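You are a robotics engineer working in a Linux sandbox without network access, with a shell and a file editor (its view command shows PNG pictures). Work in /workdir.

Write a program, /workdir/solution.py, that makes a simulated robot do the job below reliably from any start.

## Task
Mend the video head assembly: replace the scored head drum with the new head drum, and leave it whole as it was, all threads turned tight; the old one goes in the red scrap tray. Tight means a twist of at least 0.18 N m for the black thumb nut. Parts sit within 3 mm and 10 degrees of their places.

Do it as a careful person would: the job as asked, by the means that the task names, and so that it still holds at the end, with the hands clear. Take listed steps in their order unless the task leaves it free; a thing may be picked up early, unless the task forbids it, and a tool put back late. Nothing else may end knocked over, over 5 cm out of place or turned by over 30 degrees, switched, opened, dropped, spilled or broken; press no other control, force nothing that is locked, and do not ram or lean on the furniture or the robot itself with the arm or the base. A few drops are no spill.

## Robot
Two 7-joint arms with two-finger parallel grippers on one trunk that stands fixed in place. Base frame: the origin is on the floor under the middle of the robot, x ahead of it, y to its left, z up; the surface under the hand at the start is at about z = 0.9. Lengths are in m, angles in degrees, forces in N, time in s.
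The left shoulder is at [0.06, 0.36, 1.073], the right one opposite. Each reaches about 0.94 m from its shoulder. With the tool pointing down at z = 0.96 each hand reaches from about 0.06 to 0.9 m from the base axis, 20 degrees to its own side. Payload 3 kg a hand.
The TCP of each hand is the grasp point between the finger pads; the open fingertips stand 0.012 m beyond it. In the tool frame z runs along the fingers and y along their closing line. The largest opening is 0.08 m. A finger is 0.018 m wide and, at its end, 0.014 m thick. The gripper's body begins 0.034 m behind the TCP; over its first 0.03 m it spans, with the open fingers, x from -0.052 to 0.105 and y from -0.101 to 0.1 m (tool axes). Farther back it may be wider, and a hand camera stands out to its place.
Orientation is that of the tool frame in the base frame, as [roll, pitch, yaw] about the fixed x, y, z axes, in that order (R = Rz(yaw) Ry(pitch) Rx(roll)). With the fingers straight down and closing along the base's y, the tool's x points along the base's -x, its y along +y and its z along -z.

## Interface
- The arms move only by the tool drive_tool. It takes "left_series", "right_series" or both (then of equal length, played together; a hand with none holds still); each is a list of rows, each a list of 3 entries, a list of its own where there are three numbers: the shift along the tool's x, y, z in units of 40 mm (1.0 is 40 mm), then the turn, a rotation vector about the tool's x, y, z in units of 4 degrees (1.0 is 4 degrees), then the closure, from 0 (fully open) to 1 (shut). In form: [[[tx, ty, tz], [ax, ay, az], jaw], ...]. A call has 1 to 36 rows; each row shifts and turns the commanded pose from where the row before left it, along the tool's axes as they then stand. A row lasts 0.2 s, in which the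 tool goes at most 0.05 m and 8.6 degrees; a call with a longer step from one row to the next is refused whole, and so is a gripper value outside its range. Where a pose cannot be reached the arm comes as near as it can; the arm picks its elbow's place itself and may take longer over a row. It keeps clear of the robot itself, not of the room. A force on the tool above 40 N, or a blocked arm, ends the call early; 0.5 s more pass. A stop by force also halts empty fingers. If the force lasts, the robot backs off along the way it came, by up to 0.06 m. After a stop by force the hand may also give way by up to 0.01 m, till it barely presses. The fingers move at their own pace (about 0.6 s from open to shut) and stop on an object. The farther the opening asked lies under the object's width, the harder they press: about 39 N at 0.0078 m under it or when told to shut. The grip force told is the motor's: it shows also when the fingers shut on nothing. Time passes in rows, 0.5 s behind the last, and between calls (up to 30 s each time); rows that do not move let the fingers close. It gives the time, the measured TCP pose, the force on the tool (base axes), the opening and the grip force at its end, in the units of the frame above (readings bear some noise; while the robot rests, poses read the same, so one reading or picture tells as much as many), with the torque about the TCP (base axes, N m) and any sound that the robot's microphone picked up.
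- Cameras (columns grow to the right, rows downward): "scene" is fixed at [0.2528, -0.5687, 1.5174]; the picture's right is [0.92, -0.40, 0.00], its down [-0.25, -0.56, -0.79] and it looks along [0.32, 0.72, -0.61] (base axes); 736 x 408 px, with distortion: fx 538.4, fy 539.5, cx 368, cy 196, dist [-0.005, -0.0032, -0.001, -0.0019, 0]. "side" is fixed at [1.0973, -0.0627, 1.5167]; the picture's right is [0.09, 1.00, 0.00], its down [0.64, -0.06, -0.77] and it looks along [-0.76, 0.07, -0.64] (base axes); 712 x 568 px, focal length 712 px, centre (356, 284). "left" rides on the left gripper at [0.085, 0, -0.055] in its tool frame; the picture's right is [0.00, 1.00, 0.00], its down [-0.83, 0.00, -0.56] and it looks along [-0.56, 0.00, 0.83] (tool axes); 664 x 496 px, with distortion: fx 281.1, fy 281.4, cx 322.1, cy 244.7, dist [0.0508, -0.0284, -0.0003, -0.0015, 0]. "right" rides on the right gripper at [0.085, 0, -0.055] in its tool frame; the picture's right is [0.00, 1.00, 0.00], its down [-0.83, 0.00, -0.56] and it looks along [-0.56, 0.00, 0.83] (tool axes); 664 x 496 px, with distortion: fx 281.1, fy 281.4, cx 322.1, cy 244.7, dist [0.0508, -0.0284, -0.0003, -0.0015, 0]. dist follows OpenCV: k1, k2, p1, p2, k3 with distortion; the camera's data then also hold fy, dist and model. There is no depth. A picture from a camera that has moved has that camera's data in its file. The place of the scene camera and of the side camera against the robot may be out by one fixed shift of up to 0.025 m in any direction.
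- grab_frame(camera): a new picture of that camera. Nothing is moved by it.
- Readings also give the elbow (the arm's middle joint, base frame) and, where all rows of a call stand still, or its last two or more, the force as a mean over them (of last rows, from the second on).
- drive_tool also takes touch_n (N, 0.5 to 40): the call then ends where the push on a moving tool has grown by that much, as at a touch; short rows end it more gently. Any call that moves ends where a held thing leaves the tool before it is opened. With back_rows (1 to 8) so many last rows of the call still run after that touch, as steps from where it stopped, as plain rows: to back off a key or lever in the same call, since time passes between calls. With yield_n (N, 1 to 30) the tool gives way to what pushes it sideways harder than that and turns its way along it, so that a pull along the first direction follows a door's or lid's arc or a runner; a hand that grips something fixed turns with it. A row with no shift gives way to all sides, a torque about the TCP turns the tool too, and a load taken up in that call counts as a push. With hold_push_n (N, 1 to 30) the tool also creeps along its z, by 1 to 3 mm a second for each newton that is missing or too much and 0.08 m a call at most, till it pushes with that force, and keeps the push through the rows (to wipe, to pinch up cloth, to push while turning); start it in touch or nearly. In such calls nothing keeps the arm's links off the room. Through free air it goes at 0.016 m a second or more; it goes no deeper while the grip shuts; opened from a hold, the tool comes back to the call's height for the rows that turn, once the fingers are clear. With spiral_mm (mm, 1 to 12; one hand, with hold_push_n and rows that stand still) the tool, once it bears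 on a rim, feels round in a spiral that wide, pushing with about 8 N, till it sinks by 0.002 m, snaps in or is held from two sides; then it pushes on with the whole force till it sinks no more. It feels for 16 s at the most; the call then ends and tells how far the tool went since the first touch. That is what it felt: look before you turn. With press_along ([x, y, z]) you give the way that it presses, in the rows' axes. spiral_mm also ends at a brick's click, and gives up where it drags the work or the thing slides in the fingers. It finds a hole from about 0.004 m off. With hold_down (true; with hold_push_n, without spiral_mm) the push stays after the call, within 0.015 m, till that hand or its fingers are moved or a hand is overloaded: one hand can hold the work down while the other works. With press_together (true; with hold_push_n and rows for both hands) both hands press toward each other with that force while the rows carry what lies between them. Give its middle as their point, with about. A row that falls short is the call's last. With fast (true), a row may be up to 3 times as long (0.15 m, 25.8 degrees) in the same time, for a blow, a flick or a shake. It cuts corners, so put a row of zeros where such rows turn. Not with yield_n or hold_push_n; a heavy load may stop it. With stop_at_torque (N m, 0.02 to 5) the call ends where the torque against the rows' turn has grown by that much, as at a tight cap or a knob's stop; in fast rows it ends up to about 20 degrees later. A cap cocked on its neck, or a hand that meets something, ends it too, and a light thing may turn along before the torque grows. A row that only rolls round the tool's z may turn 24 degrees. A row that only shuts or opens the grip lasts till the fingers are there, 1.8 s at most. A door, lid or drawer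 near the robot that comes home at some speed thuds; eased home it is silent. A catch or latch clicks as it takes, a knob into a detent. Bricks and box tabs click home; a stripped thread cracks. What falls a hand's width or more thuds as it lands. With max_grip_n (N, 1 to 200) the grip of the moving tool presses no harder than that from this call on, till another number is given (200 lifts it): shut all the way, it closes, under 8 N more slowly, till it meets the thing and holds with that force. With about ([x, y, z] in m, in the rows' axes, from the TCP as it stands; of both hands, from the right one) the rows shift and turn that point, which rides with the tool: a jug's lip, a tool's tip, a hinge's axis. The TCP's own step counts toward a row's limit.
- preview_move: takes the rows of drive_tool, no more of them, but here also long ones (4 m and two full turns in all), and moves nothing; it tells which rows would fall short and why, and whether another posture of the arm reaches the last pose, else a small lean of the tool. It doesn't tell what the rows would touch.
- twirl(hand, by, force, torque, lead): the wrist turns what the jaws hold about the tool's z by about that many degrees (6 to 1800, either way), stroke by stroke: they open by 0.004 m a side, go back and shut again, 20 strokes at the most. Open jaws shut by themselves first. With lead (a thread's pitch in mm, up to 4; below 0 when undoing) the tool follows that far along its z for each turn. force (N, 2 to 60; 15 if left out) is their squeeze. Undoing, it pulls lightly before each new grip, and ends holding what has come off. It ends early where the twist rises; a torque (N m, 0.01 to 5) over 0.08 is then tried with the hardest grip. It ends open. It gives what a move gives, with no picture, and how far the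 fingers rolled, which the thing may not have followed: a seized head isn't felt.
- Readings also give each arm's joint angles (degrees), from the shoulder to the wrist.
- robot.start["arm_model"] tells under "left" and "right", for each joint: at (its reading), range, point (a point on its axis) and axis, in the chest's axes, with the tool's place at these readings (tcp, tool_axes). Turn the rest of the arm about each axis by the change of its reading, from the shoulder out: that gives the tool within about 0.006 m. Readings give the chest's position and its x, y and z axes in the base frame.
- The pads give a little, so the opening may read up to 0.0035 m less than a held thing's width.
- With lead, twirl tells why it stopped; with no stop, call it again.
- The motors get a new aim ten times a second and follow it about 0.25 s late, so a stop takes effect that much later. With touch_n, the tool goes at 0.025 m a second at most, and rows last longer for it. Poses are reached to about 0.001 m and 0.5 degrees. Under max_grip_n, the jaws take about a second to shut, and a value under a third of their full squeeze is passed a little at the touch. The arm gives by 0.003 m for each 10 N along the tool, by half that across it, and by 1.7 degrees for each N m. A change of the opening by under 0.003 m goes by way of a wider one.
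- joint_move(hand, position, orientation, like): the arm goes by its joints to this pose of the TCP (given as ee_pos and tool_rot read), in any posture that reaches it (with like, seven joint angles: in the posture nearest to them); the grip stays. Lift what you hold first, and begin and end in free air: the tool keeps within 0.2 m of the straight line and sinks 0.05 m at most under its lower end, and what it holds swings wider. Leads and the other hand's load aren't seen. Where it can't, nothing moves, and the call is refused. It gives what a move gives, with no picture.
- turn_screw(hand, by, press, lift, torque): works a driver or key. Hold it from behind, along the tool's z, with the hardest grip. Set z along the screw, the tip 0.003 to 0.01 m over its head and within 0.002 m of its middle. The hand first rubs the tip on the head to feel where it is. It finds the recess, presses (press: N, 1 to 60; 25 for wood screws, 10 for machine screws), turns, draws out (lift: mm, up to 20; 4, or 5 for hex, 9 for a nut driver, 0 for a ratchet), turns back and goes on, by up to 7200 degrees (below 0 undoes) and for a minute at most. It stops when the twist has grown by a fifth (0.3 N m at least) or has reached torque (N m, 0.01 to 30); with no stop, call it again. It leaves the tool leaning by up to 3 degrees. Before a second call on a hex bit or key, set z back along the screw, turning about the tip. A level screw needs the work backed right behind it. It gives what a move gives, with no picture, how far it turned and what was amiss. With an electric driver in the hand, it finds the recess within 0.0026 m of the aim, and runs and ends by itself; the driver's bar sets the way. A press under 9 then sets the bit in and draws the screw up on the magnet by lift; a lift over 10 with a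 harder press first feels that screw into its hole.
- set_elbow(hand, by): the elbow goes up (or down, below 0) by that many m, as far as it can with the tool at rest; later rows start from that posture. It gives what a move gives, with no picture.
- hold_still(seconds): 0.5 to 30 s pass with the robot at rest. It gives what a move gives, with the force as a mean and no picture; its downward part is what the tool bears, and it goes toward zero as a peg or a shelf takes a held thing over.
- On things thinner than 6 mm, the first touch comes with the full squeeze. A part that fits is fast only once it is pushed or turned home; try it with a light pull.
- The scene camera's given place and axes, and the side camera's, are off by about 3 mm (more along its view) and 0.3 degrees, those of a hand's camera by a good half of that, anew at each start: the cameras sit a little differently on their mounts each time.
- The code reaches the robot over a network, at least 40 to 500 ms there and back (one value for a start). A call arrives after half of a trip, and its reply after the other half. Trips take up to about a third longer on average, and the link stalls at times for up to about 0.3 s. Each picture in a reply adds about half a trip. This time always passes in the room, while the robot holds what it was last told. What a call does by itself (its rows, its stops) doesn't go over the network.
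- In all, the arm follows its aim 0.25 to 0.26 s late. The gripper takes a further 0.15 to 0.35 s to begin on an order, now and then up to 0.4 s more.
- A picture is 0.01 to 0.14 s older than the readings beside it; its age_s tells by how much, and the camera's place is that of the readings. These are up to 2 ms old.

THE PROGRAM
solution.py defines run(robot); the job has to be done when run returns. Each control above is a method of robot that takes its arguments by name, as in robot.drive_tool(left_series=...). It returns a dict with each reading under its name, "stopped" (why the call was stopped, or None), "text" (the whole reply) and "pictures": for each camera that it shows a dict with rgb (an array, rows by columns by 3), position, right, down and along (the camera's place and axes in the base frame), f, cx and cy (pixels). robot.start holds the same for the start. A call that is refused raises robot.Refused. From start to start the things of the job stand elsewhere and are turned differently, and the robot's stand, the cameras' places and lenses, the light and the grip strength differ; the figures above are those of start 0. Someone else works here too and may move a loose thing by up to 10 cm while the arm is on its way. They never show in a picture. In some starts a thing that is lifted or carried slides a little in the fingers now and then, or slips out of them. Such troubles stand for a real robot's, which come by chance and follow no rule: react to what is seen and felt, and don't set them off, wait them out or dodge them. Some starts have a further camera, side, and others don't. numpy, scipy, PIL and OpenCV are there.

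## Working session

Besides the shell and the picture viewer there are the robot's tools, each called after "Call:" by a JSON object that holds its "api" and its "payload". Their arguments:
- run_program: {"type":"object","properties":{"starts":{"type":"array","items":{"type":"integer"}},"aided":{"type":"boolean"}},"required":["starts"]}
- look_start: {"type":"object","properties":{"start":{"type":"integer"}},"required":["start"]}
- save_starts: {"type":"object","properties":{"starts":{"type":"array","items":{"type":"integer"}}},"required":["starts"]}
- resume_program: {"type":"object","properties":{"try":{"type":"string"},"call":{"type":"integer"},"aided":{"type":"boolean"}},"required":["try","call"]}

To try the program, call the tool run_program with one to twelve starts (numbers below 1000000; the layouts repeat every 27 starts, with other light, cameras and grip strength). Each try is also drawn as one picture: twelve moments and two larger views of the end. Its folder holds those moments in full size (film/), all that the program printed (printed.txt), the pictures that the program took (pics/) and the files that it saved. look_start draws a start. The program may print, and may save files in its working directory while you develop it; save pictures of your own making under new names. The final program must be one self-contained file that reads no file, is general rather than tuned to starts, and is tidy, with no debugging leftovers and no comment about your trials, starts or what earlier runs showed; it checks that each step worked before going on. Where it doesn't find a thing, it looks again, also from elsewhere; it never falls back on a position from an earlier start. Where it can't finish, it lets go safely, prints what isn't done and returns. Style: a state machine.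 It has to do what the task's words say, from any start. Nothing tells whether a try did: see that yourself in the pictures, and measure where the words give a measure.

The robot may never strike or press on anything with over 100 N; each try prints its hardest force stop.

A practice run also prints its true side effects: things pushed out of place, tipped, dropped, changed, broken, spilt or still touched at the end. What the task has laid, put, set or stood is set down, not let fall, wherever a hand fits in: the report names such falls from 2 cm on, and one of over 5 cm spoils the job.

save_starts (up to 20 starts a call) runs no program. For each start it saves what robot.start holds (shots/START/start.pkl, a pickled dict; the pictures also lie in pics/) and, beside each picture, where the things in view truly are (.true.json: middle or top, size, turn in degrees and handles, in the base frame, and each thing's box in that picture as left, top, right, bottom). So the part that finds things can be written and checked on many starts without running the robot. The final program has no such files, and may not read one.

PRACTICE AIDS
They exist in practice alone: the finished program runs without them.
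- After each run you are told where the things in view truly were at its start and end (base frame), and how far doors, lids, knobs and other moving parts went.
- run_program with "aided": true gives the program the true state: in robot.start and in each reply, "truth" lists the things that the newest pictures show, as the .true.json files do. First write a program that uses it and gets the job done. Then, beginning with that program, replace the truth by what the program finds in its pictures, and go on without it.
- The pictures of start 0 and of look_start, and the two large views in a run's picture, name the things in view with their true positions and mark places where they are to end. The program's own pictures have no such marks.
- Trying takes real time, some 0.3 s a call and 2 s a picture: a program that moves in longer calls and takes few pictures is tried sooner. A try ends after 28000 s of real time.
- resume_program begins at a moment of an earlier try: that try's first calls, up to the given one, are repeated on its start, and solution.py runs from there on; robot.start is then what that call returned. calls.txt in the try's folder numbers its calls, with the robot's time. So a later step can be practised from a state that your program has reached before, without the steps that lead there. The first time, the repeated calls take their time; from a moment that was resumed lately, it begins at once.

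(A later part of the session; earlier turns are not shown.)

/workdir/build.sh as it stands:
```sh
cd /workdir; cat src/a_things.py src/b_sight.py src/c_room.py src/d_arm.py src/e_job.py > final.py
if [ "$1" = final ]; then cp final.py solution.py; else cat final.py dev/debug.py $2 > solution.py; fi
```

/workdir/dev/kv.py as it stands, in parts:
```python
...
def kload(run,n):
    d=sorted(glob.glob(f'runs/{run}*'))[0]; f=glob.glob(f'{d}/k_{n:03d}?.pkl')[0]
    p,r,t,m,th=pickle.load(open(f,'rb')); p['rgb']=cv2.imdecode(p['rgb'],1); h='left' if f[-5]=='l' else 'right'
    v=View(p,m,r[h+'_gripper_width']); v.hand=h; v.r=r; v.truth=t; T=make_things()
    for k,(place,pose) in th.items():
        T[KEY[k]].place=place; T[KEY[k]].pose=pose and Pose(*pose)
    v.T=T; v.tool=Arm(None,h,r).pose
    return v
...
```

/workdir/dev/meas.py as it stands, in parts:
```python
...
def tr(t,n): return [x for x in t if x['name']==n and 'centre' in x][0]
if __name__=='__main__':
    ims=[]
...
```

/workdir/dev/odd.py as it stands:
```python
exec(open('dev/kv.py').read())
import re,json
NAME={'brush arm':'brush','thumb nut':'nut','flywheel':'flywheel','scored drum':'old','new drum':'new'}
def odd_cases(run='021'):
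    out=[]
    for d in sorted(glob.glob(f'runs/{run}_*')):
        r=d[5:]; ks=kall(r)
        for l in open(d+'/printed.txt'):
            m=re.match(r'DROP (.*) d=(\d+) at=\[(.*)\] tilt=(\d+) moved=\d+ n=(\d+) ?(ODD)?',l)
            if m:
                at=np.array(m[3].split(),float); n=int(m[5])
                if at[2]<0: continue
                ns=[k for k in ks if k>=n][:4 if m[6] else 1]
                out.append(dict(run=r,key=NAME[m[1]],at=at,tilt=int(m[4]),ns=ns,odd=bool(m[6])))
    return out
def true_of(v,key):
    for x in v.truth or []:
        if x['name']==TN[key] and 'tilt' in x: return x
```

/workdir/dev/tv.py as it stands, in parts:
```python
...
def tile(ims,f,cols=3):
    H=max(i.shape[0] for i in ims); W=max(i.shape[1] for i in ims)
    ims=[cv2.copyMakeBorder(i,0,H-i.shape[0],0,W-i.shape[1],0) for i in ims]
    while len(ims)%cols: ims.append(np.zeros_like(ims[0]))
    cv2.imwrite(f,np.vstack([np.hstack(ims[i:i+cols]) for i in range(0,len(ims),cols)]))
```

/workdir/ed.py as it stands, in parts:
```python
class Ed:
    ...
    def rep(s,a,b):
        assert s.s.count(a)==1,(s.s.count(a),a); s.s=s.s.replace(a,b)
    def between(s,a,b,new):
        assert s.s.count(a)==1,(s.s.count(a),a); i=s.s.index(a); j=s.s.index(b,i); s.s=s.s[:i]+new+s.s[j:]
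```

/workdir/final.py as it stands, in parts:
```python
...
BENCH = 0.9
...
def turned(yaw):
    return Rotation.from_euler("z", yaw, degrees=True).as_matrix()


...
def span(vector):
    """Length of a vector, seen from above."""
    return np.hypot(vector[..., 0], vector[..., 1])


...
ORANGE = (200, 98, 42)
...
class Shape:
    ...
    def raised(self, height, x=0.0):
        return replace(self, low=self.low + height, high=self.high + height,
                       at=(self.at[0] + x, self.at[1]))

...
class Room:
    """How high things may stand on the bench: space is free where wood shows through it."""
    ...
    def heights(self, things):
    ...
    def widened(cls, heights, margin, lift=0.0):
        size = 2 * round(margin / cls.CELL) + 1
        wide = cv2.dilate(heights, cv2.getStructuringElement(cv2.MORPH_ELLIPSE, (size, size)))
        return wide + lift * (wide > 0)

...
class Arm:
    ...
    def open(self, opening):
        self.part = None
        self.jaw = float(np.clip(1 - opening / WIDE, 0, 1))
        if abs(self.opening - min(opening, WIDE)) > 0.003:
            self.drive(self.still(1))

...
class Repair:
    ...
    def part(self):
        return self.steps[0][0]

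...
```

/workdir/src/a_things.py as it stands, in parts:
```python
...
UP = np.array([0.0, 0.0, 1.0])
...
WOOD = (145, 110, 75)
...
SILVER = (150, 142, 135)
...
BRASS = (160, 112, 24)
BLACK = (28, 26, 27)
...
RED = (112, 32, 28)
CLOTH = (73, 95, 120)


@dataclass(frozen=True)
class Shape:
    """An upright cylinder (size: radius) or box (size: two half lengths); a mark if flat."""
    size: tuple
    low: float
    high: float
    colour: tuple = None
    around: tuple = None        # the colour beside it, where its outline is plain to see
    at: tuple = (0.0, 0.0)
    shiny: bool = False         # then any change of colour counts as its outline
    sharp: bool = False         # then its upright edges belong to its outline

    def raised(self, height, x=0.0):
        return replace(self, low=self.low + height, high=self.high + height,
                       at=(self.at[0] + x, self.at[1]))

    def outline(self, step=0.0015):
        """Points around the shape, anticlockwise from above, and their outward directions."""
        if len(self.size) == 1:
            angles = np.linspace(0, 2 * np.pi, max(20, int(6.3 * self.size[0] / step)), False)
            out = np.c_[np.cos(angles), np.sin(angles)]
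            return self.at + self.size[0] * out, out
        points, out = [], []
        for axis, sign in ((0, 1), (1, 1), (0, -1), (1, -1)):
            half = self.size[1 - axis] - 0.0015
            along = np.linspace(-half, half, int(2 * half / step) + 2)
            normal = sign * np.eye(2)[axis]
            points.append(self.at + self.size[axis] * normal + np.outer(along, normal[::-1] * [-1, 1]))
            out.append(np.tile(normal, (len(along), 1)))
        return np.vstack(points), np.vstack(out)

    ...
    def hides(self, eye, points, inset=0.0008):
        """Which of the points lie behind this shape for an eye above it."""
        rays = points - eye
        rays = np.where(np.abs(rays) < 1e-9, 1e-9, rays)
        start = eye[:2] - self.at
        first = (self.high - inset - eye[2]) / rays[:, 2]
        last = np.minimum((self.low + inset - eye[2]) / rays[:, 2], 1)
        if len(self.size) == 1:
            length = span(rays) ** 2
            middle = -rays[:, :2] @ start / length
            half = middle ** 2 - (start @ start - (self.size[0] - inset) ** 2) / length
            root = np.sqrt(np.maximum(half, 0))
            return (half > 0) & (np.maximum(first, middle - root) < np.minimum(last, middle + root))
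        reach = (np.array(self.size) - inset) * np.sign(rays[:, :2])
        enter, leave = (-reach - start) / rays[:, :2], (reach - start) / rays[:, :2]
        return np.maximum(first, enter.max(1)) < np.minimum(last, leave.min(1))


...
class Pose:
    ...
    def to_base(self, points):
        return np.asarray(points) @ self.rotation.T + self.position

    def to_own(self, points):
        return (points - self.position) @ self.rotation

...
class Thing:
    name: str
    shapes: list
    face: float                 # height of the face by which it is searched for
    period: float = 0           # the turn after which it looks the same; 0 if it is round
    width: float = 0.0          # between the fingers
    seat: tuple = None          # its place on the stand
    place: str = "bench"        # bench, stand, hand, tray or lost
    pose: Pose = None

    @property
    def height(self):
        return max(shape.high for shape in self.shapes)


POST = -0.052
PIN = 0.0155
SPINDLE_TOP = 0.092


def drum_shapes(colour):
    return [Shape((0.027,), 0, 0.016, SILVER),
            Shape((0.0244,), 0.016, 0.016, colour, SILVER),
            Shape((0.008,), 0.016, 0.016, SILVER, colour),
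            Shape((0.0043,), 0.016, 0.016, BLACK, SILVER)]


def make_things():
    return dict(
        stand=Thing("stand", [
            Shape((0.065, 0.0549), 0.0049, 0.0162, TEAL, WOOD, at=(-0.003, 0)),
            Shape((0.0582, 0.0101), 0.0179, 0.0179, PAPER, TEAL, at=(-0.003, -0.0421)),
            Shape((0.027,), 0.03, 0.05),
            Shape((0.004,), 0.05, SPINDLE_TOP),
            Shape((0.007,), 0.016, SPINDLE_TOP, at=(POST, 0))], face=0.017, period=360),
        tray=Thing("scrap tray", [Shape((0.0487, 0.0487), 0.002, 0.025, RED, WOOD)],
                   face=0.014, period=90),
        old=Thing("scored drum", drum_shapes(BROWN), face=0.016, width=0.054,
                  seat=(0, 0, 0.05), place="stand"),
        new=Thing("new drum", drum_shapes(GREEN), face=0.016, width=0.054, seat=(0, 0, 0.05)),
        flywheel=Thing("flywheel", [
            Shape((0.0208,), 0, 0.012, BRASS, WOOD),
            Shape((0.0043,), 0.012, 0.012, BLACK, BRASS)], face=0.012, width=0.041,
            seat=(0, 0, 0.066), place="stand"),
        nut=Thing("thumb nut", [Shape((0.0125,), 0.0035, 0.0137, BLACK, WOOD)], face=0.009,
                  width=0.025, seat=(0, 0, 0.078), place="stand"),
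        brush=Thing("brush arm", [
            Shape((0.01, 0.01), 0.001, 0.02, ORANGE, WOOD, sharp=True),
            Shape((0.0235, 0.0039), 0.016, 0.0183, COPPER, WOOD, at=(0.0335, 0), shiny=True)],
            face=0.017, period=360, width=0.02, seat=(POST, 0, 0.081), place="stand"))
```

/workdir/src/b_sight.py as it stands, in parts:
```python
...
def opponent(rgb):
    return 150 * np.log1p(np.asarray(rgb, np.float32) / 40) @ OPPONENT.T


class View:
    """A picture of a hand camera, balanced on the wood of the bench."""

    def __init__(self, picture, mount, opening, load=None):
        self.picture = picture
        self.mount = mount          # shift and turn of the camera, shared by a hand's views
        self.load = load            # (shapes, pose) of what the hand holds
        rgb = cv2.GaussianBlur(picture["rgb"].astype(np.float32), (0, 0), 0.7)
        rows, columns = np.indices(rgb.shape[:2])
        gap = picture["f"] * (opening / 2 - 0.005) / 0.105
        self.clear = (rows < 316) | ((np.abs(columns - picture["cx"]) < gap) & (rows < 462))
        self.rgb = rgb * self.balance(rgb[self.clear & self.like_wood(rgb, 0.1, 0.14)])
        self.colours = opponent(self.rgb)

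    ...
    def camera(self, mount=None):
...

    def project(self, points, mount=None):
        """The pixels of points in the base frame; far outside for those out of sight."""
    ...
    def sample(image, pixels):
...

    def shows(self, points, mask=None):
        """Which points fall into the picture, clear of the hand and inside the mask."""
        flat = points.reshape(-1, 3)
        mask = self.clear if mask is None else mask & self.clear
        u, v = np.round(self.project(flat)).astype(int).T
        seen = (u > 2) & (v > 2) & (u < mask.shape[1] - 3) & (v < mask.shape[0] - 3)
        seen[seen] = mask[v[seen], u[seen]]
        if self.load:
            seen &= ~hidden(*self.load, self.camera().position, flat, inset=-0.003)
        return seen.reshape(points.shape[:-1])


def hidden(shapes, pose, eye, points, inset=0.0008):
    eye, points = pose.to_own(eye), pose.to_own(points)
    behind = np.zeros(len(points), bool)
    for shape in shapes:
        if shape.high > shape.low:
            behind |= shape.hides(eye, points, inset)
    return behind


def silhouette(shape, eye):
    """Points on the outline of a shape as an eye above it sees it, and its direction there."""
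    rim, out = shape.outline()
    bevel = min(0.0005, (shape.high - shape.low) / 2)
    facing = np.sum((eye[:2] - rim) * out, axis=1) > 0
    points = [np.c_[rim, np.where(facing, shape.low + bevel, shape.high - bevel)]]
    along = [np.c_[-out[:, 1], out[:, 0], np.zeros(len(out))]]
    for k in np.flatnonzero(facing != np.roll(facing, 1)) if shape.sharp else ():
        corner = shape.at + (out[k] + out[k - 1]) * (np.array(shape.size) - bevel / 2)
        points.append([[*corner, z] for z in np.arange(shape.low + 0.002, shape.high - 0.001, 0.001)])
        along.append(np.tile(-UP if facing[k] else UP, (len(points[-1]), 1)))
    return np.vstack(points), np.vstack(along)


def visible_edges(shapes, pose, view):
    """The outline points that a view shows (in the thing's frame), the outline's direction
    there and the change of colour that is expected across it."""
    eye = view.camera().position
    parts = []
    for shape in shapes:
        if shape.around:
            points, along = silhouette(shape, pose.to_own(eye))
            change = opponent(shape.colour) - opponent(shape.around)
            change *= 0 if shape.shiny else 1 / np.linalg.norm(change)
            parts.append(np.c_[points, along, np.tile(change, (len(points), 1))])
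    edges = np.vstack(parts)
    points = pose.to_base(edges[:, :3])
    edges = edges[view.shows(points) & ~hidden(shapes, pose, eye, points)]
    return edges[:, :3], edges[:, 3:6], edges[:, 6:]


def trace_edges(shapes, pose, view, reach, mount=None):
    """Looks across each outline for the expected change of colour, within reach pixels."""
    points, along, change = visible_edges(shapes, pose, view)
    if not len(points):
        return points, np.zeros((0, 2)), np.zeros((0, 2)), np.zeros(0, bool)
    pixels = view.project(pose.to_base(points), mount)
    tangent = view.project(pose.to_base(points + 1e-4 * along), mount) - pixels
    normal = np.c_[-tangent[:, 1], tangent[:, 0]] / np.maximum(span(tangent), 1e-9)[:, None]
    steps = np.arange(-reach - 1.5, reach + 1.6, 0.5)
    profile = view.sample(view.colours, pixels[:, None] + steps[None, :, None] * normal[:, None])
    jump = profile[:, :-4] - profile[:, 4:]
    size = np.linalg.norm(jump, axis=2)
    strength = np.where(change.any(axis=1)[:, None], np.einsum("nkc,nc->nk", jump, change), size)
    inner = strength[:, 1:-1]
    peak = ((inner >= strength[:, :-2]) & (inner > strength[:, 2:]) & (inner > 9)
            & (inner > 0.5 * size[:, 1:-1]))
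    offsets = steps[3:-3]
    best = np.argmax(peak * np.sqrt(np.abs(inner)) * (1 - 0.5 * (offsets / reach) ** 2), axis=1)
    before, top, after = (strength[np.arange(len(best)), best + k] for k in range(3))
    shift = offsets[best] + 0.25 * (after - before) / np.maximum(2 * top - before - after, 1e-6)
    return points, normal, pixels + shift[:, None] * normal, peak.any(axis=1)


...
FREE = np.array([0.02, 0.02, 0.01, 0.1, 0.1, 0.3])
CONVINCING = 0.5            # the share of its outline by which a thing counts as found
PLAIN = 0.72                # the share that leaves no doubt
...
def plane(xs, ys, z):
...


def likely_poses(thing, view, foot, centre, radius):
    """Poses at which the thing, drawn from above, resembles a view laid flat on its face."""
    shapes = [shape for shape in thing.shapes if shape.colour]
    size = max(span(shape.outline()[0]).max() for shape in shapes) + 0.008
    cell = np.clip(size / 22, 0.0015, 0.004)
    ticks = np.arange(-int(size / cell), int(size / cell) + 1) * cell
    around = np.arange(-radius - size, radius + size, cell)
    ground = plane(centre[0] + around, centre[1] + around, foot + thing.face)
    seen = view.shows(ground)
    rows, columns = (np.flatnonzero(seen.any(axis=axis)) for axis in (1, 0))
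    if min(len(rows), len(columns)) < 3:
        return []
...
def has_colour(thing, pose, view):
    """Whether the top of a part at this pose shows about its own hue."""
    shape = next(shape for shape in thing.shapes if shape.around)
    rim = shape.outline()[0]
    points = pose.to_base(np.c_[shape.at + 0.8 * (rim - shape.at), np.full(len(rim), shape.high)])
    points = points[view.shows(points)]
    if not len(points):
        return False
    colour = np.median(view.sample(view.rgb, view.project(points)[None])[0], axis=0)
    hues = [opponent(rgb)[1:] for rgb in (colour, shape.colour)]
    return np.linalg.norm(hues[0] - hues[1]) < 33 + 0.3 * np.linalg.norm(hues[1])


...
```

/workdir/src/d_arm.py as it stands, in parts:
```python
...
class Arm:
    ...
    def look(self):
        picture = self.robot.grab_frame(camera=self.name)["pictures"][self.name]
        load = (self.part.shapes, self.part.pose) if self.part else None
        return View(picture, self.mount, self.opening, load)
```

View /workdir/v/a.png

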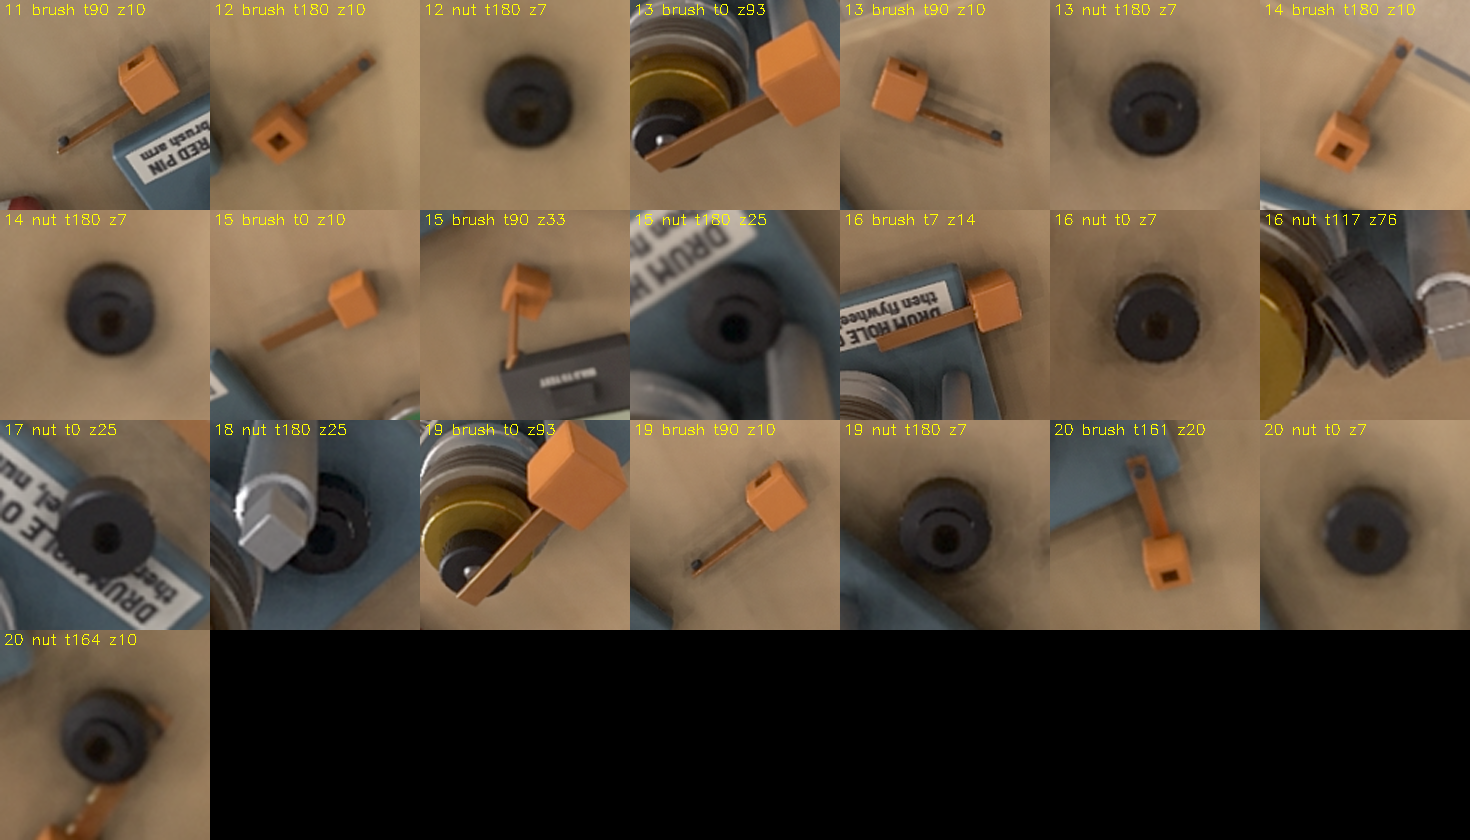

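```bash
cd /workdir && cp -r src src_v1 && python3 - <<'E'
from ed import Ed
with Ed('src/a_things.py') as e:
    e.rep('''CLOTH = (73, 95, 120)
''','''CLOTH = (73, 95, 120)
DULL = (105, 95, 82)        # between the wood and the stand's plate
''')
    e.rep('''        """Which of the points lie behind this shape for an eye above it."""''','''        """Which of the points lie behind this shape for an eye."""''')
    e.rep('''        first = (self.high - inset - eye[2]) / rays[:, 2]
        last = np.minimum((self.low + inset - eye[2]) / rays[:, 2], 1)
''','''        faces = np.array([[self.high - inset], [self.low + inset]]) - eye[2]
        first, last = np.clip(np.sort(faces / rays[:, 2], axis=0), 0, 1)
''')
    e.rep('''    sharp: bool = False         # then its upright edges belong to its outline
''','''    sharp: bool = False         # then its upright sides belong to its outline
''')
    e.rep('''    def outline(self, step=0.0015):''','''    def upended(self, height):
        return replace(self, low=height - self.high, high=height - self.low)

    def outline(self, step=0.0015):''')
    e.rep('''        return max(shape.high for shape in self.shapes)
''','''        return max(shape.high for shape in self.shapes)

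    @property
    def middle(self):
        return self.height / 2 * UP

    @property
    def hull(self):
        """Points along the lower and upper rims of its shapes, in its own frame."""
        return np.array([[*point, z] for shape in self.shapes if shape.high > shape.low
                         for point in shape.outline(0.005)[0] for z in (shape.low, shape.high)])
''')
    e.rep('''    place: str = "bench"        # bench, stand, hand, tray or lost''','''    place: str = "bench"        # bench, stand, hand, tray, astray (not upright there) or lost''')
    e.rep('''            Shape((0.0043,), 0.016, 0.016, BLACK, SILVER)]''','''            Shape((0.0043,), 0.016, 0.016, BLACK, SILVER),
            Shape((0.0266,), 0, 0, SILVER, WOOD, shiny=True),
            Shape((0.0043,), 0, 0, BLACK, SILVER)]''')
    e.rep('''            Shape((0.0208,), 0, 0.012, BRASS, WOOD),
            Shape((0.0043,), 0.012, 0.012, BLACK, BRASS)], face=0.012, width=0.041,
            seat=(0, 0, 0.066), place="stand"),
        nut=Thing("thumb nut", [Shape((0.0125,), 0.0035, 0.0137, BLACK, WOOD)], face=0.009,
                  width=0.025, seat=(0, 0, 0.078), place="stand"),
''','''            Shape((0.0208,), 0, 0.012, BRASS, WOOD, sharp=True),
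            Shape((0.0043,), 0.012, 0.012, BLACK, BRASS),
            Shape((0.0043,), 0, 0, BLACK, BRASS)],
            face=0.012, width=0.041, seat=(0, 0, 0.066), place="stand"),
        nut=Thing("thumb nut", [
            Shape((0.0125,), 0.0035, 0.0137, BLACK, DULL, sharp=True),
            Shape((0.0078,), 0, 0.0035, BLACK, DULL)],
            face=0.009, width=0.025, seat=(0, 0, 0.078), place="stand"),
''')
with Ed('src/b_sight.py') as e:
    e.between('def silhouette(shape, eye):','def trace_edges','''def silhouette(shape, eye):
    """Points on the outline of a shape as an eye sees it, and the outline's direction there."""
    rim, out = shape.outline()
    bevel = min(0.0005, (shape.high - shape.low) / 2)
    facing = np.sum((eye[:2] - rim) * out, axis=1) > 0
    onward = np.c_[-out[:, 1], out[:, 0], np.zeros(len(out))]
    points, along = [], []
    for z, open_face, sign in ((shape.high - bevel, eye[2] > shape.high, 1),
                               (shape.low + bevel, eye[2] < shape.low, -1)):
        edge = facing != open_face
        points.append(np.c_[rim[edge], np.full(edge.sum(), z)])
        along.append(onward[edge] * (sign if open_face else -sign))
    for k in np.flatnonzero(facing != np.roll(facing, 1)) if shape.sharp else ():
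        corner = rim[k] if len(shape.size) == 1 else (
            shape.at + (out[k] + out[k - 1]) * (np.array(shape.size) - bevel / 2))
        points.append([[*corner, z] for z in np.arange(shape.low + 0.002, shape.high - 0.001, 0.001)])
        along.append(np.tile(-UP if facing[k] else UP, (len(points[-1]), 1)))
    return np.vstack(points), np.vstack(along)


def visible_edges(shapes, pose, view):
    """The outline points that a view shows (in the thing's frame), the outline's direction
    there and the change of colour that is expected across it."""
    eye = pose.to_own(view.camera().position)
    parts = [np.zeros((0, 9))]
    for shape in shapes:
        turned_away = shape.low == shape.high and (eye[2] > shape.high) != (shape.high > 0)
        if shape.around and not turned_away:
            points, along = silhouette(shape, eye)
            change = opponent(shape.colour) - opponent(shape.around)
            change *= 0 if shape.shiny else 1 / np.linalg.norm(change)
            alike = [other for other in shapes if other is not shape and other.colour == shape.colour
                     and shape.high > shape.low]
            plain = ~hidden(alike, eye, 2 * points - eye) & ~hidden(shapes, eye, points)
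            parts.append(np.c_[points, along, np.tile(change, (len(points), 1))][plain])
    edges = np.vstack(parts)
    edges = edges[view.shows(pose.to_base(edges[:, :3]))]
    return edges[:, :3], edges[:, 3:6], edges[:, 6:]


''')
    e.rep('''def hidden(shapes, pose, eye, points, inset=0.0008):
    eye, points = pose.to_own(eye), pose.to_own(points)
''','''def hidden(shapes, eye, points, inset=0.0008):
''')
    e.rep('''        if self.load:
            seen &= ~hidden(*self.load, self.camera().position, flat, inset=-0.003)
''','''        if self.screen:
            shapes, pose, margin = self.screen
            seen &= ~hidden(shapes, pose.to_own(self.camera().position), pose.to_own(flat), -margin)
''')
    e.rep('''    def __init__(self, picture, mount, opening, load=None):''','''    def __init__(self, picture, mount, opening, screen=None):''')
    e.rep('''        self.load = load            # (shapes, pose) of what the hand holds''','''        self.screen = screen        # (shapes, pose, margin) of a thing that is in the way''')
with Ed('src/d_arm.py') as e:
    e.rep('''        load = (self.part.shapes, self.part.pose) if self.part else None
        return View(picture, self.mount, self.opening, load)''','''        load = (self.part.shapes, self.part.pose, 0.003) if self.part else None
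        return View(picture, self.mount, self.opening, load)''')
E
grep -n "hidden(" src/*.py; cat ed.py; sh build.sh
```

```text
src/b_sight.py:80:            seen &= ~hidden(shapes, pose.to_own(self.camera().position), pose.to_own(flat), -margin)
src/b_sight.py:84:def hidden(shapes, eye, points, inset=0.0008):
src/b_sight.py:125:            plain = ~hidden(alike, eye, 2 * points - eye) & ~hidden(shapes, eye, points)
class Ed:
    def __init__(s,p): s.p=p; s.s=open(p).read()
    def __enter__(s): return s
    def __exit__(s,t,*a):
        if t is None: open(s.p,'w').write(s.s)
    def rep(s,a,b):
        assert s.s.count(a)==1,(s.s.count(a),a); s.s=s.s.replace(a,b)
    def between(s,a,b,new):
        assert s.s.count(a)==1,(s.s.count(a),a); i=s.s.index(a); j=s.s.index(b,i); s.s=s.s[:i]+new+s.s[j:]
```

```bash
cd /workdir && python3 - <<'E'
from ed import Ed
with Ed('src/b_sight.py') as e:
    e.rep("    shapes = [shape for shape in thing.shapes if shape.colour]\n","    shapes = [shape for shape in thing.shapes if shape.colour and shape.high]\n")
    e.rep("    shape = next(shape for shape in thing.shapes if shape.around)\n","    shape = next(shape for shape in thing.shapes if shape.around and shape.high)\n")
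    e.rep("CONVINCING = 0.5 ","LOOSE = np.array([0.02, 0.02, 0.02, 0.4, 0.4, 0.4])\nCONVINCING = 0.5 ")
E
sh build.sh; cat > dev/f1.py <<'E'
def likeness(view, colour):
    """For each pixel, how nearly it has a colour, whatever the light on it."""
    offset = (view.colours - opponent(colour)) * np.float32([0.3, 1, 1])
    scale = 22 + 0.2 * np.linalg.norm(opponent(colour)[1:])
    return np.exp(-np.sum(offset ** 2, axis=2) / scale ** 2).astype(np.float32)

def patches(thing, views, centre, radius, count=8):
    colours = {shape.colour for shape in thing.shapes if shape.colour and shape.size[0] > 0.009 and not (shape.shiny and shape.high>shape.low)}
    cell = thing.width / 8
    ticks = np.arange(-radius, radius, cell)
    spots = np.array([plane(centre[0] + ticks, centre[1] + ticks, BENCH + z) for z in np.arange(0.008, 0.11, 0.008)])
    reach = span(plane(np.arange(-7, 8), np.arange(-7, 8), 0))
    kernel = np.float32((reach <= 3.2) / np.sum(reach <= 3.2) - ((reach > 5) & (reach <= 7)) / np.sum((reach > 5) & (reach <= 7)))
    found=[]
    looks=[(view, view.shows(spots), view.project(spots)) for view in views]
    for colour in colours:
        total, seen_by = 0, 0
        for view, seen, pixels in looks:
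            like = likeness(view, colour)*view.clear
            total = total + seen * np.array([cv2.filter2D(view.sample(like, level), -1, kernel) for level in pixels])
            seen_by = seen_by + seen
        scores = total / np.maximum(seen_by, 2.5)
        for _ in range(count//len(colours)):
            best = spots.reshape(-1, 3)[scores.argmax()]
            if scores.max()<0.05: break
            found.append((scores.max(),best))
            scores[np.linalg.norm(spots - best, axis=-1) < 0.7 * thing.width] = 0
    return found
E
cat > dev/t20.py <<'E'
exec(open('dev/odd.py').read()); exec(open('dev/f1.py').read())
def views_of(c):
    vs=[kload(c['run'],n) for n in c['ns']]; x=next(filter(None,(true_of(v,c['key']) for v in vs[::-1])),None)
    T=vs[0].T; st=T['stand']
    riders=[p for p in T.values() if p.place=='stand' and p is not T[c['key']]]
    model=st.shapes[2:]+[s.raised(p.seat[2],p.seat[0]) for p in riders for s in p.shapes]
    for v in vs: v.screen=(model,st.pose,0)
    return vs,x,T
if __name__=='__main__':
  for c in odd_cases():
    if not c['odd']: continue
    vs,x,T=views_of(c); t=T[c['key']]
    if not x: continue
    t0=time.time(); ps=patches(t,vs[:3],vs[0].tool.position,0.25)
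    d=[np.linalg.norm(p-x['centre'])*1000 for s,p in ps]
    if c['key']=='brush': d=[abs(k-23.5) for k in d]
    k=int(np.argmin(d)); print(c['run'][-2:],c['key'],c['tilt'],c['at'][2],'rank',k,f'err {d[k]:.0f} score {ps[k][0]:.2f} top {max(s for s,p in ps):.2f} t={time.time()-t0:.1f}')
E
python3 dev/t20.py | sort -k2,2 -s
```

```text
11 brush 90 10.0 rank 0 err 2 score 0.74 top 0.74 t=23.9
12 brush 180 10.0 rank 0 err 0 score 0.63 top 0.63 t=6.4
13 brush 0 93.0 rank 0 err 4 score 0.52 top 0.52 t=4.0
13 brush 90 10.0 rank 0 err 2 score 0.69 top 0.69 t=3.4
14 brush 180 10.0 rank 0 err 2 score 0.45 top 0.45 t=3.6
15 brush 90 33.0 rank 7 err 2 score 0.25 top 0.57 t=3.2
16 brush 7 14.0 rank 0 err 1 score 0.73 top 0.73 t=4.4
19 brush 0 93.0 rank 3 err 0 score 0.34 top 0.51 t=5.2
19 brush 90 10.0 rank 0 err 0 score 0.74 top 0.74 t=4.1
20 brush 161 20.0 rank 1 err 1 score 0.52 top 0.53 t=3.5
11 flywheel 180 6.0 rank 0 err 3 score 0.84 top 0.84 t=0.5
12 flywheel 153 15.0 rank 0 err 2 score 0.54 top 0.54 t=0.7
14 flywheel 0 72.0 rank 0 err 5 score 0.47 top 0.47 t=0.8
15 flywheel 45 19.0 rank 0 err 3 score 0.77 top 0.77 t=0.9
16 flywheel 52 86.0 rank 4 err 8 score 0.39 top 0.47 t=0.5
17 flywheel 90 21.0 rank 1 err 4 score 0.36 top 0.46 t=0.9
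18 flywheel 180 6.0 rank 0 err 3 score 0.78 top 0.78 t=1.0
19 flywheel 42 84.0 rank 0 err 4 score 0.48 top 0.48 t=0.8
20 flywheel 90 39.0 rank 5 err 7 score 0.24 top 0.47 t=0.6
11 new 0 100.0 rank 4 err 5 score 0.58 top 0.58 t=0.6
13 new 163 15.0 rank 1 err 10 score 0.43 top 0.47 t=0.6
14 new 148 21.0 rank 2 err 6 score 0.64 top 0.69 t=1.1
15 new 26 19.0 rank 4 err 5 score 0.49 top 0.51 t=0.6
16 new 90 28.0 rank 3 err 166 score 0.39 top 0.66 t=0.6
17 new 24 19.0 rank 4 err 5 score 0.52 top 0.56 t=0.5
19 new 180 8.0 rank 0 err 8 score 0.80 top 0.80 t=0.6
12 nut 180 7.0 rank 0 err 1 score 0.74 top 0.74 t=4.4
13 nut 180 7.0 rank 0 err 2 score 0.78 top 0.78 t=1.6
14 nut 180 7.0 rank 0 err 1 score 0.67 top 0.67 t=1.6
15 nut 180 25.0 rank 0 err 3 score 0.56 top 0.56 t=1.5
16 nut 117 76.0 rank 0 err 4 score 0.50 top 0.50 t=1.5
17 nut 0 25.0 rank 0 err 7 score 0.72 top 0.72 t=1.4
18 nut 180 25.0 rank 0 err 6 score 0.37 top 0.37 t=1.8
19 nut 180 7.0 rank 0 err 2 score 0.73 top 0.73 t=1.8
20 nut 164 10.0 rank 0 err 4 score 0.74 top 0.74 t=2.3
11 old 180 8.0 rank 2 err 9 score 0.36 top 0.50 t=0.9
14 old 12 13.0 rank 3 err 97 score 0.34 top 0.46 t=0.6
15 old 180 8.0 rank 3 err 10 score 0.30 top 0.40 t=0.6
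16 old 90 78.0 rank 2 err 70 score 0.38 top 0.69 t=1.1
17 old 42 42.0 rank 2 err 47 score 0.50 top 0.66 t=0.5
18 old 29 20.0 rank 2 err 92 score 0.46 top 0.68 t=0.6
19 old 0 58.0 rank 3 err 76 score 0.40 top 0.60 t=0.5
19 old 0 100.0 rank 3 err 168 score 0.35 top 0.56 t=0.5
20 old 48 84.0 rank 3 err 78 score 0.37 top 0.55 t=0.5
```

```bash
cd /workdir && cat > dev/f1.py <<'E'
def likeness(view, colour):
    """For each pixel, how nearly it has a colour, whatever the light on it."""
    if colour is None: return -view.colours[...,0]/100
    offset = (view.colours - opponent(colour)) * np.float32([0.3, 1, 1])
    scale = 22 + 0.2 * np.linalg.norm(opponent(colour)[1:])
    return np.exp(-np.sum(offset ** 2, axis=2) / scale ** 2).astype(np.float32)

def patches(views, spots, colour, radius, count=8):
    total, seen_by = np.zeros((2,len(spots)))
    for view in views:
        seen = view.shows(spots)
        if not seen.any(): continue
        like = likeness(view, colour)
        u,v=np.round(view.project(spots[seen])).astype(int).T
        size = radius*view.picture['f']/view.camera().to_own(spots[seen])[:,2]
        sizes=2*1.4**np.arange(12)
        blurs=np.array([cv2.GaussianBlur(like,(0,0),0.6*s) for s in sizes])
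        k=np.clip(np.round(np.log(size/2)/np.log(1.4)).astype(int),0,9)
        total[seen]+=blurs[k,v,u]-blurs[k+2,v,u]
        seen_by+=seen
    scores = total / np.maximum(seen_by, 2.5)
    found=[]
    for _ in range(count):
        best = spots[scores.argmax()]
        found.append((scores.max(),best))
        scores[np.linalg.norm(spots - best, axis=-1) < max(1.4*radius,0.012)] = 0
    return found
def perches(T,key,centre,radius):
    room=Room(); room.free[:]=True
    h=Room.widened(room.heights([t for t in T.values() if t.place not in('lost','hand') and t is not T[key]]),0.03)
    near=span(room.ground-centre)<radius
    return np.vstack([room.ground[near&(z<h+0.04)]+z*UP for z in np.arange(0.006,0.115,0.005)])
E
cat > dev/t20.py <<'E'
exec(open('dev/odd.py').read()); exec(open('dev/f1.py').read())
def views_of(c):
    vs=[kload(c['run'],n) for n in c['ns']]; x=next(filter(None,(true_of(v,c['key']) for v in vs[::-1])),None)
    T=vs[0].T; st=T['stand']
    riders=[p for p in T.values() if p.place=='stand' and p is not T[c['key']]]
    model=st.shapes[2:]+[s.raised(p.seat[2],p.seat[0]) for p in riders for s in p.shapes]
    for v in vs: v.screen=(model,st.pose,0)
    return vs,x,T
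SIGN=dict(brush=(ORANGE,0.011),nut=(BLACK,0.0125),flywheel=(BRASS,0.02),old=(None,0.004),new=(None,0.004))
if __name__=='__main__':
  for c in odd_cases():
    if not c['odd']: continue
    vs,x,T=views_of(c); t=T[c['key']]
    if not x: continue
    t0=time.time(); ps=patches(vs[:3],perches(T,c['key'],vs[0].tool.position,0.25),*SIGN[c['key']],count=12)
    d=[np.linalg.norm(p-x['centre'])*1000 for s,p in ps]
    d=[abs(k-dict(brush=23.5,old=8,new=8).get(c['key'],0)) for k in d]
    k=next((i for i,e in enumerate(d) if e<6),int(np.argmin(d))); print(c['run'][-2:],c['key'],c['tilt'],c['at'][2],'rank',k,f'err {d[k]:.0f} score {ps[k][0]:.2f} top {max(s for s,p in ps):.2f} t={time.time()-t0:.1f}')
E
python3 dev/t20.py | sort -k2,2 -s
```

```text
11 brush 90 10.0 rank 0 err 1 score 0.36 top 0.36 t=3.1
12 brush 180 10.0 rank 0 err 1 score 0.32 top 0.32 t=0.9
13 brush 0 93.0 rank 0 err 3 score 0.33 top 0.33 t=1.3
13 brush 90 10.0 rank 0 err 0 score 0.36 top 0.36 t=1.6
14 brush 180 10.0 rank 0 err 1 score 0.21 top 0.21 t=1.5
15 brush 90 33.0 rank 0 err 1 score 0.37 top 0.37 t=1.7
16 brush 7 14.0 rank 0 err 0 score 0.37 top 0.37 t=1.2
19 brush 0 93.0 rank 0 err 3 score 0.33 top 0.33 t=1.2
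19 brush 90 10.0 rank 0 err 2 score 0.39 top 0.39 t=1.0
20 brush 161 20.0 rank 0 err 1 score 0.36 top 0.36 t=1.3
11 flywheel 180 6.0 rank 0 err 1 score 0.33 top 0.33 t=1.0
12 flywheel 153 15.0 rank 0 err 11 score 0.23 top 0.23 t=1.3
14 flywheel 0 72.0 rank 0 err 6 score 0.22 top 0.22 t=2.0
15 flywheel 45 19.0 rank 0 err 4 score 0.31 top 0.31 t=2.5
16 flywheel 52 86.0 rank 1 err 7 score 0.20 top 0.21 t=2.7
17 flywheel 90 21.0 rank 2 err 10 score 0.17 top 0.28 t=0.9
18 flywheel 180 6.0 rank 0 err 3 score 0.33 top 0.33 t=1.5
19 flywheel 42 84.0 rank 1 err 4 score 0.22 top 0.23 t=1.0
20 flywheel 90 39.0 rank 0 err 13 score 0.13 top 0.13 t=1.5
11 new 0 100.0 rank 11 err 10 score 0.22 top 0.47 t=1.5
13 new 163 15.0 rank 2 err 1 score 0.20 top 0.23 t=0.8
14 new 148 21.0 rank 3 err 2 score 0.29 top 0.38 t=0.9
15 new 26 19.0 rank 2 err 0 score 0.29 top 0.35 t=1.7
16 new 90 28.0 rank 7 err 1 score 0.23 top 0.30 t=1.5
17 new 24 19.0 rank 8 err 6 score 0.20 top 0.28 t=1.5
19 new 180 8.0 rank 0 err 0 score 0.42 top 0.42 t=1.1
12 nut 180 7.0 rank 0 err 2 score 0.30 top 0.30 t=1.5
13 nut 180 7.0 rank 0 err 2 score 0.30 top 0.30 t=1.4
14 nut 180 7.0 rank 0 err 2 score 0.29 top 0.29 t=1.3
15 nut 180 25.0 rank 0 err 5 score 0.27 top 0.27 t=1.3
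16 nut 117 76.0 rank 0 err 7 score 0.22 top 0.22 t=1.5
17 nut 0 25.0 rank 0 err 3 score 0.32 top 0.32 t=1.3
18 nut 180 25.0 rank 1 err 7 score 0.19 top 0.19 t=1.6
19 nut 180 7.0 rank 0 err 2 score 0.30 top 0.30 t=1.2
20 nut 164 10.0 rank 0 err 5 score 0.31 top 0.31 t=1.9
11 old 180 8.0 rank 1 err 0 score 0.32 top 0.43 t=1.2
14 old 12 13.0 rank 1 err 0 score 0.25 top 0.32 t=0.9
15 old 180 8.0 rank 0 err 0 score 0.33 top 0.33 t=1.1
16 old 90 78.0 rank 5 err 146 score 0.26 top 0.30 t=1.3
17 old 42 42.0 rank 11 err 42 score 0.21 top 0.29 t=1.1
18 old 29 20.0 rank 0 err 1 score 0.36 top 0.36 t=1.7
19 old 0 58.0 rank 2 err 11 score 0.28 top 0.31 t=1.2
19 old 0 100.0 rank 2 err 1 score 0.26 top 0.27 t=1.7
20 old 48 84.0 rank 5 err 105 score 0.20 top 0.31 t=1.6
```

```bash
cd /workdir && python3 - <<'E'
s=open('dev/f1.py').read()
i=s.index('def patches'); j=s.index('def perches')
s=s[:i]+'''def patches(views, spots, colour, radius, count=8):
    """Those of the spots at which the views agree best on a round patch of this colour."""
    total, seen_by = np.zeros((2, len(spots)))
    circle = np.array([turned(angle)[0, :2] for angle in range(0, 360, 45)])
    for view in views:
        seen = view.shows(spots)
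        size = radius * view.picture["f"] / view.camera().to_own(spots[seen])[:, 2, None, None]
        like = cv2.GaussianBlur(likeness(view, colour), (0, 0), 1.0)
        pixels = view.project(spots[seen])[:, None]
        inner, outer = (like[tuple(np.clip(np.round(pixels + scale * size * circle)[..., ::-1], 0, np.array(like.shape) - 1).astype(int).T)]
                        for scale in (IN, OUT))
        total[seen] += np.maximum(inner.mean(axis=0) - np.sort(outer, axis=0)[Q:].mean(axis=0),0)**P
        seen_by += seen
    scores = total / np.maximum(seen_by, 2.5)
    found=[]
    for _ in range(count):
        best = spots[scores.argmax()]
        found.append((scores.max(),best))
        scores[np.linalg.norm(spots - best, axis=-1) < max(1.4*radius,0.012)] = 0
    return found
IN,OUT,Q,P=0.45,1.6,4,0.5
'''+s[j:]
open('dev/f1.py','w').write(s)
E
python3 dev/t20.py | sort -k2,2 -s
```

```text
11 brush 90 10.0 rank 0 err 2 score 0.91 top 0.91 t=1.3
12 brush 180 10.0 rank 0 err 0 score 0.83 top 0.83 t=0.8
13 brush 0 93.0 rank 0 err 0 score 0.80 top 0.80 t=0.9
13 brush 90 10.0 rank 0 err 0 score 0.89 top 0.89 t=0.9
14 brush 180 10.0 rank 0 err 3 score 0.59 top 0.59 t=1.0
15 brush 90 33.0 rank 0 err 1 score 0.87 top 0.87 t=0.8
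16 brush 7 14.0 rank 0 err 1 score 0.93 top 0.93 t=0.9
19 brush 0 93.0 rank 0 err 3 score 0.85 top 0.85 t=1.1
19 brush 90 10.0 rank 0 err 2 score 0.92 top 0.92 t=0.9
20 brush 161 20.0 rank 0 err 1 score 0.83 top 0.83 t=0.8
11 flywheel 180 6.0 rank 0 err 5 score 0.94 top 0.94 t=0.8
12 flywheel 153 15.0 rank 0 err 6 score 0.76 top 0.76 t=0.9
14 flywheel 0 72.0 rank 0 err 6 score 0.72 top 0.72 t=0.9
15 flywheel 45 19.0 rank 0 err 4 score 0.90 top 0.90 t=1.2
16 flywheel 52 86.0 rank 1 err 12 score 0.63 top 0.67 t=0.9
17 flywheel 90 21.0 rank 0 err 5 score 0.70 top 0.70 t=0.8
18 flywheel 180 6.0 rank 0 err 6 score 0.90 top 0.90 t=0.8
19 flywheel 42 84.0 rank 0 err 11 score 0.73 top 0.73 t=0.7
20 flywheel 90 39.0 rank 0 err 5 score 0.52 top 0.52 t=1.0
11 new 0 100.0 rank 4 err 2 score 0.59 top 1.02 t=0.6
13 new 163 15.0 rank 0 err 1 score 0.68 top 0.68 t=0.5
14 new 148 21.0 rank 1 err 2 score 0.81 top 0.86 t=0.6
15 new 26 19.0 rank 0 err 0 score 0.97 top 0.97 t=0.8
16 new 90 28.0 rank 0 err 1 score 0.61 top 0.61 t=0.6
17 new 24 19.0 rank 2 err 0 score 0.60 top 0.84 t=0.6
19 new 180 8.0 rank 0 err 0 score 0.92 top 0.92 t=0.6
12 nut 180 7.0 rank 0 err 4 score 0.86 top 0.86 t=0.8
13 nut 180 7.0 rank 0 err 4 score 0.87 top 0.87 t=1.1
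14 nut 180 7.0 rank 0 err 5 score 0.83 top 0.83 t=0.9
15 nut 180 25.0 rank 0 err 5 score 0.73 top 0.73 t=1.3
16 nut 117 76.0 rank 0 err 6 score 0.68 top 0.68 t=1.4
17 nut 0 25.0 rank 0 err 7 score 0.82 top 0.82 t=1.0
18 nut 180 25.0 rank 0 err 8 score 0.60 top 0.60 t=1.0
19 nut 180 7.0 rank 0 err 5 score 0.81 top 0.81 t=0.8
20 nut 164 10.0 rank 0 err 3 score 0.90 top 0.90 t=1.2
11 old 180 8.0 rank 3 err 0 score 0.82 top 1.00 t=0.6
14 old 12 13.0 rank 0 err 0 score 0.80 top 0.80 t=0.6
15 old 180 8.0 rank 0 err 0 score 0.82 top 0.82 t=1.0
16 old 90 78.0 rank 7 err 65 score 0.41 top 0.81 t=1.2
17 old 42 42.0 rank 1 err 2 score 0.54 top 0.65 t=0.6
18 old 29 20.0 rank 0 err 1 score 0.95 top 0.95 t=0.6
19 old 0 58.0 rank 0 err 11 score 0.71 top 0.71 t=0.8
19 old 0 100.0 rank 0 err 1 score 0.77 top 0.77 t=0.6
20 old 48 84.0 rank 3 err 11 score 0.47 top 0.77 t=0.9
```

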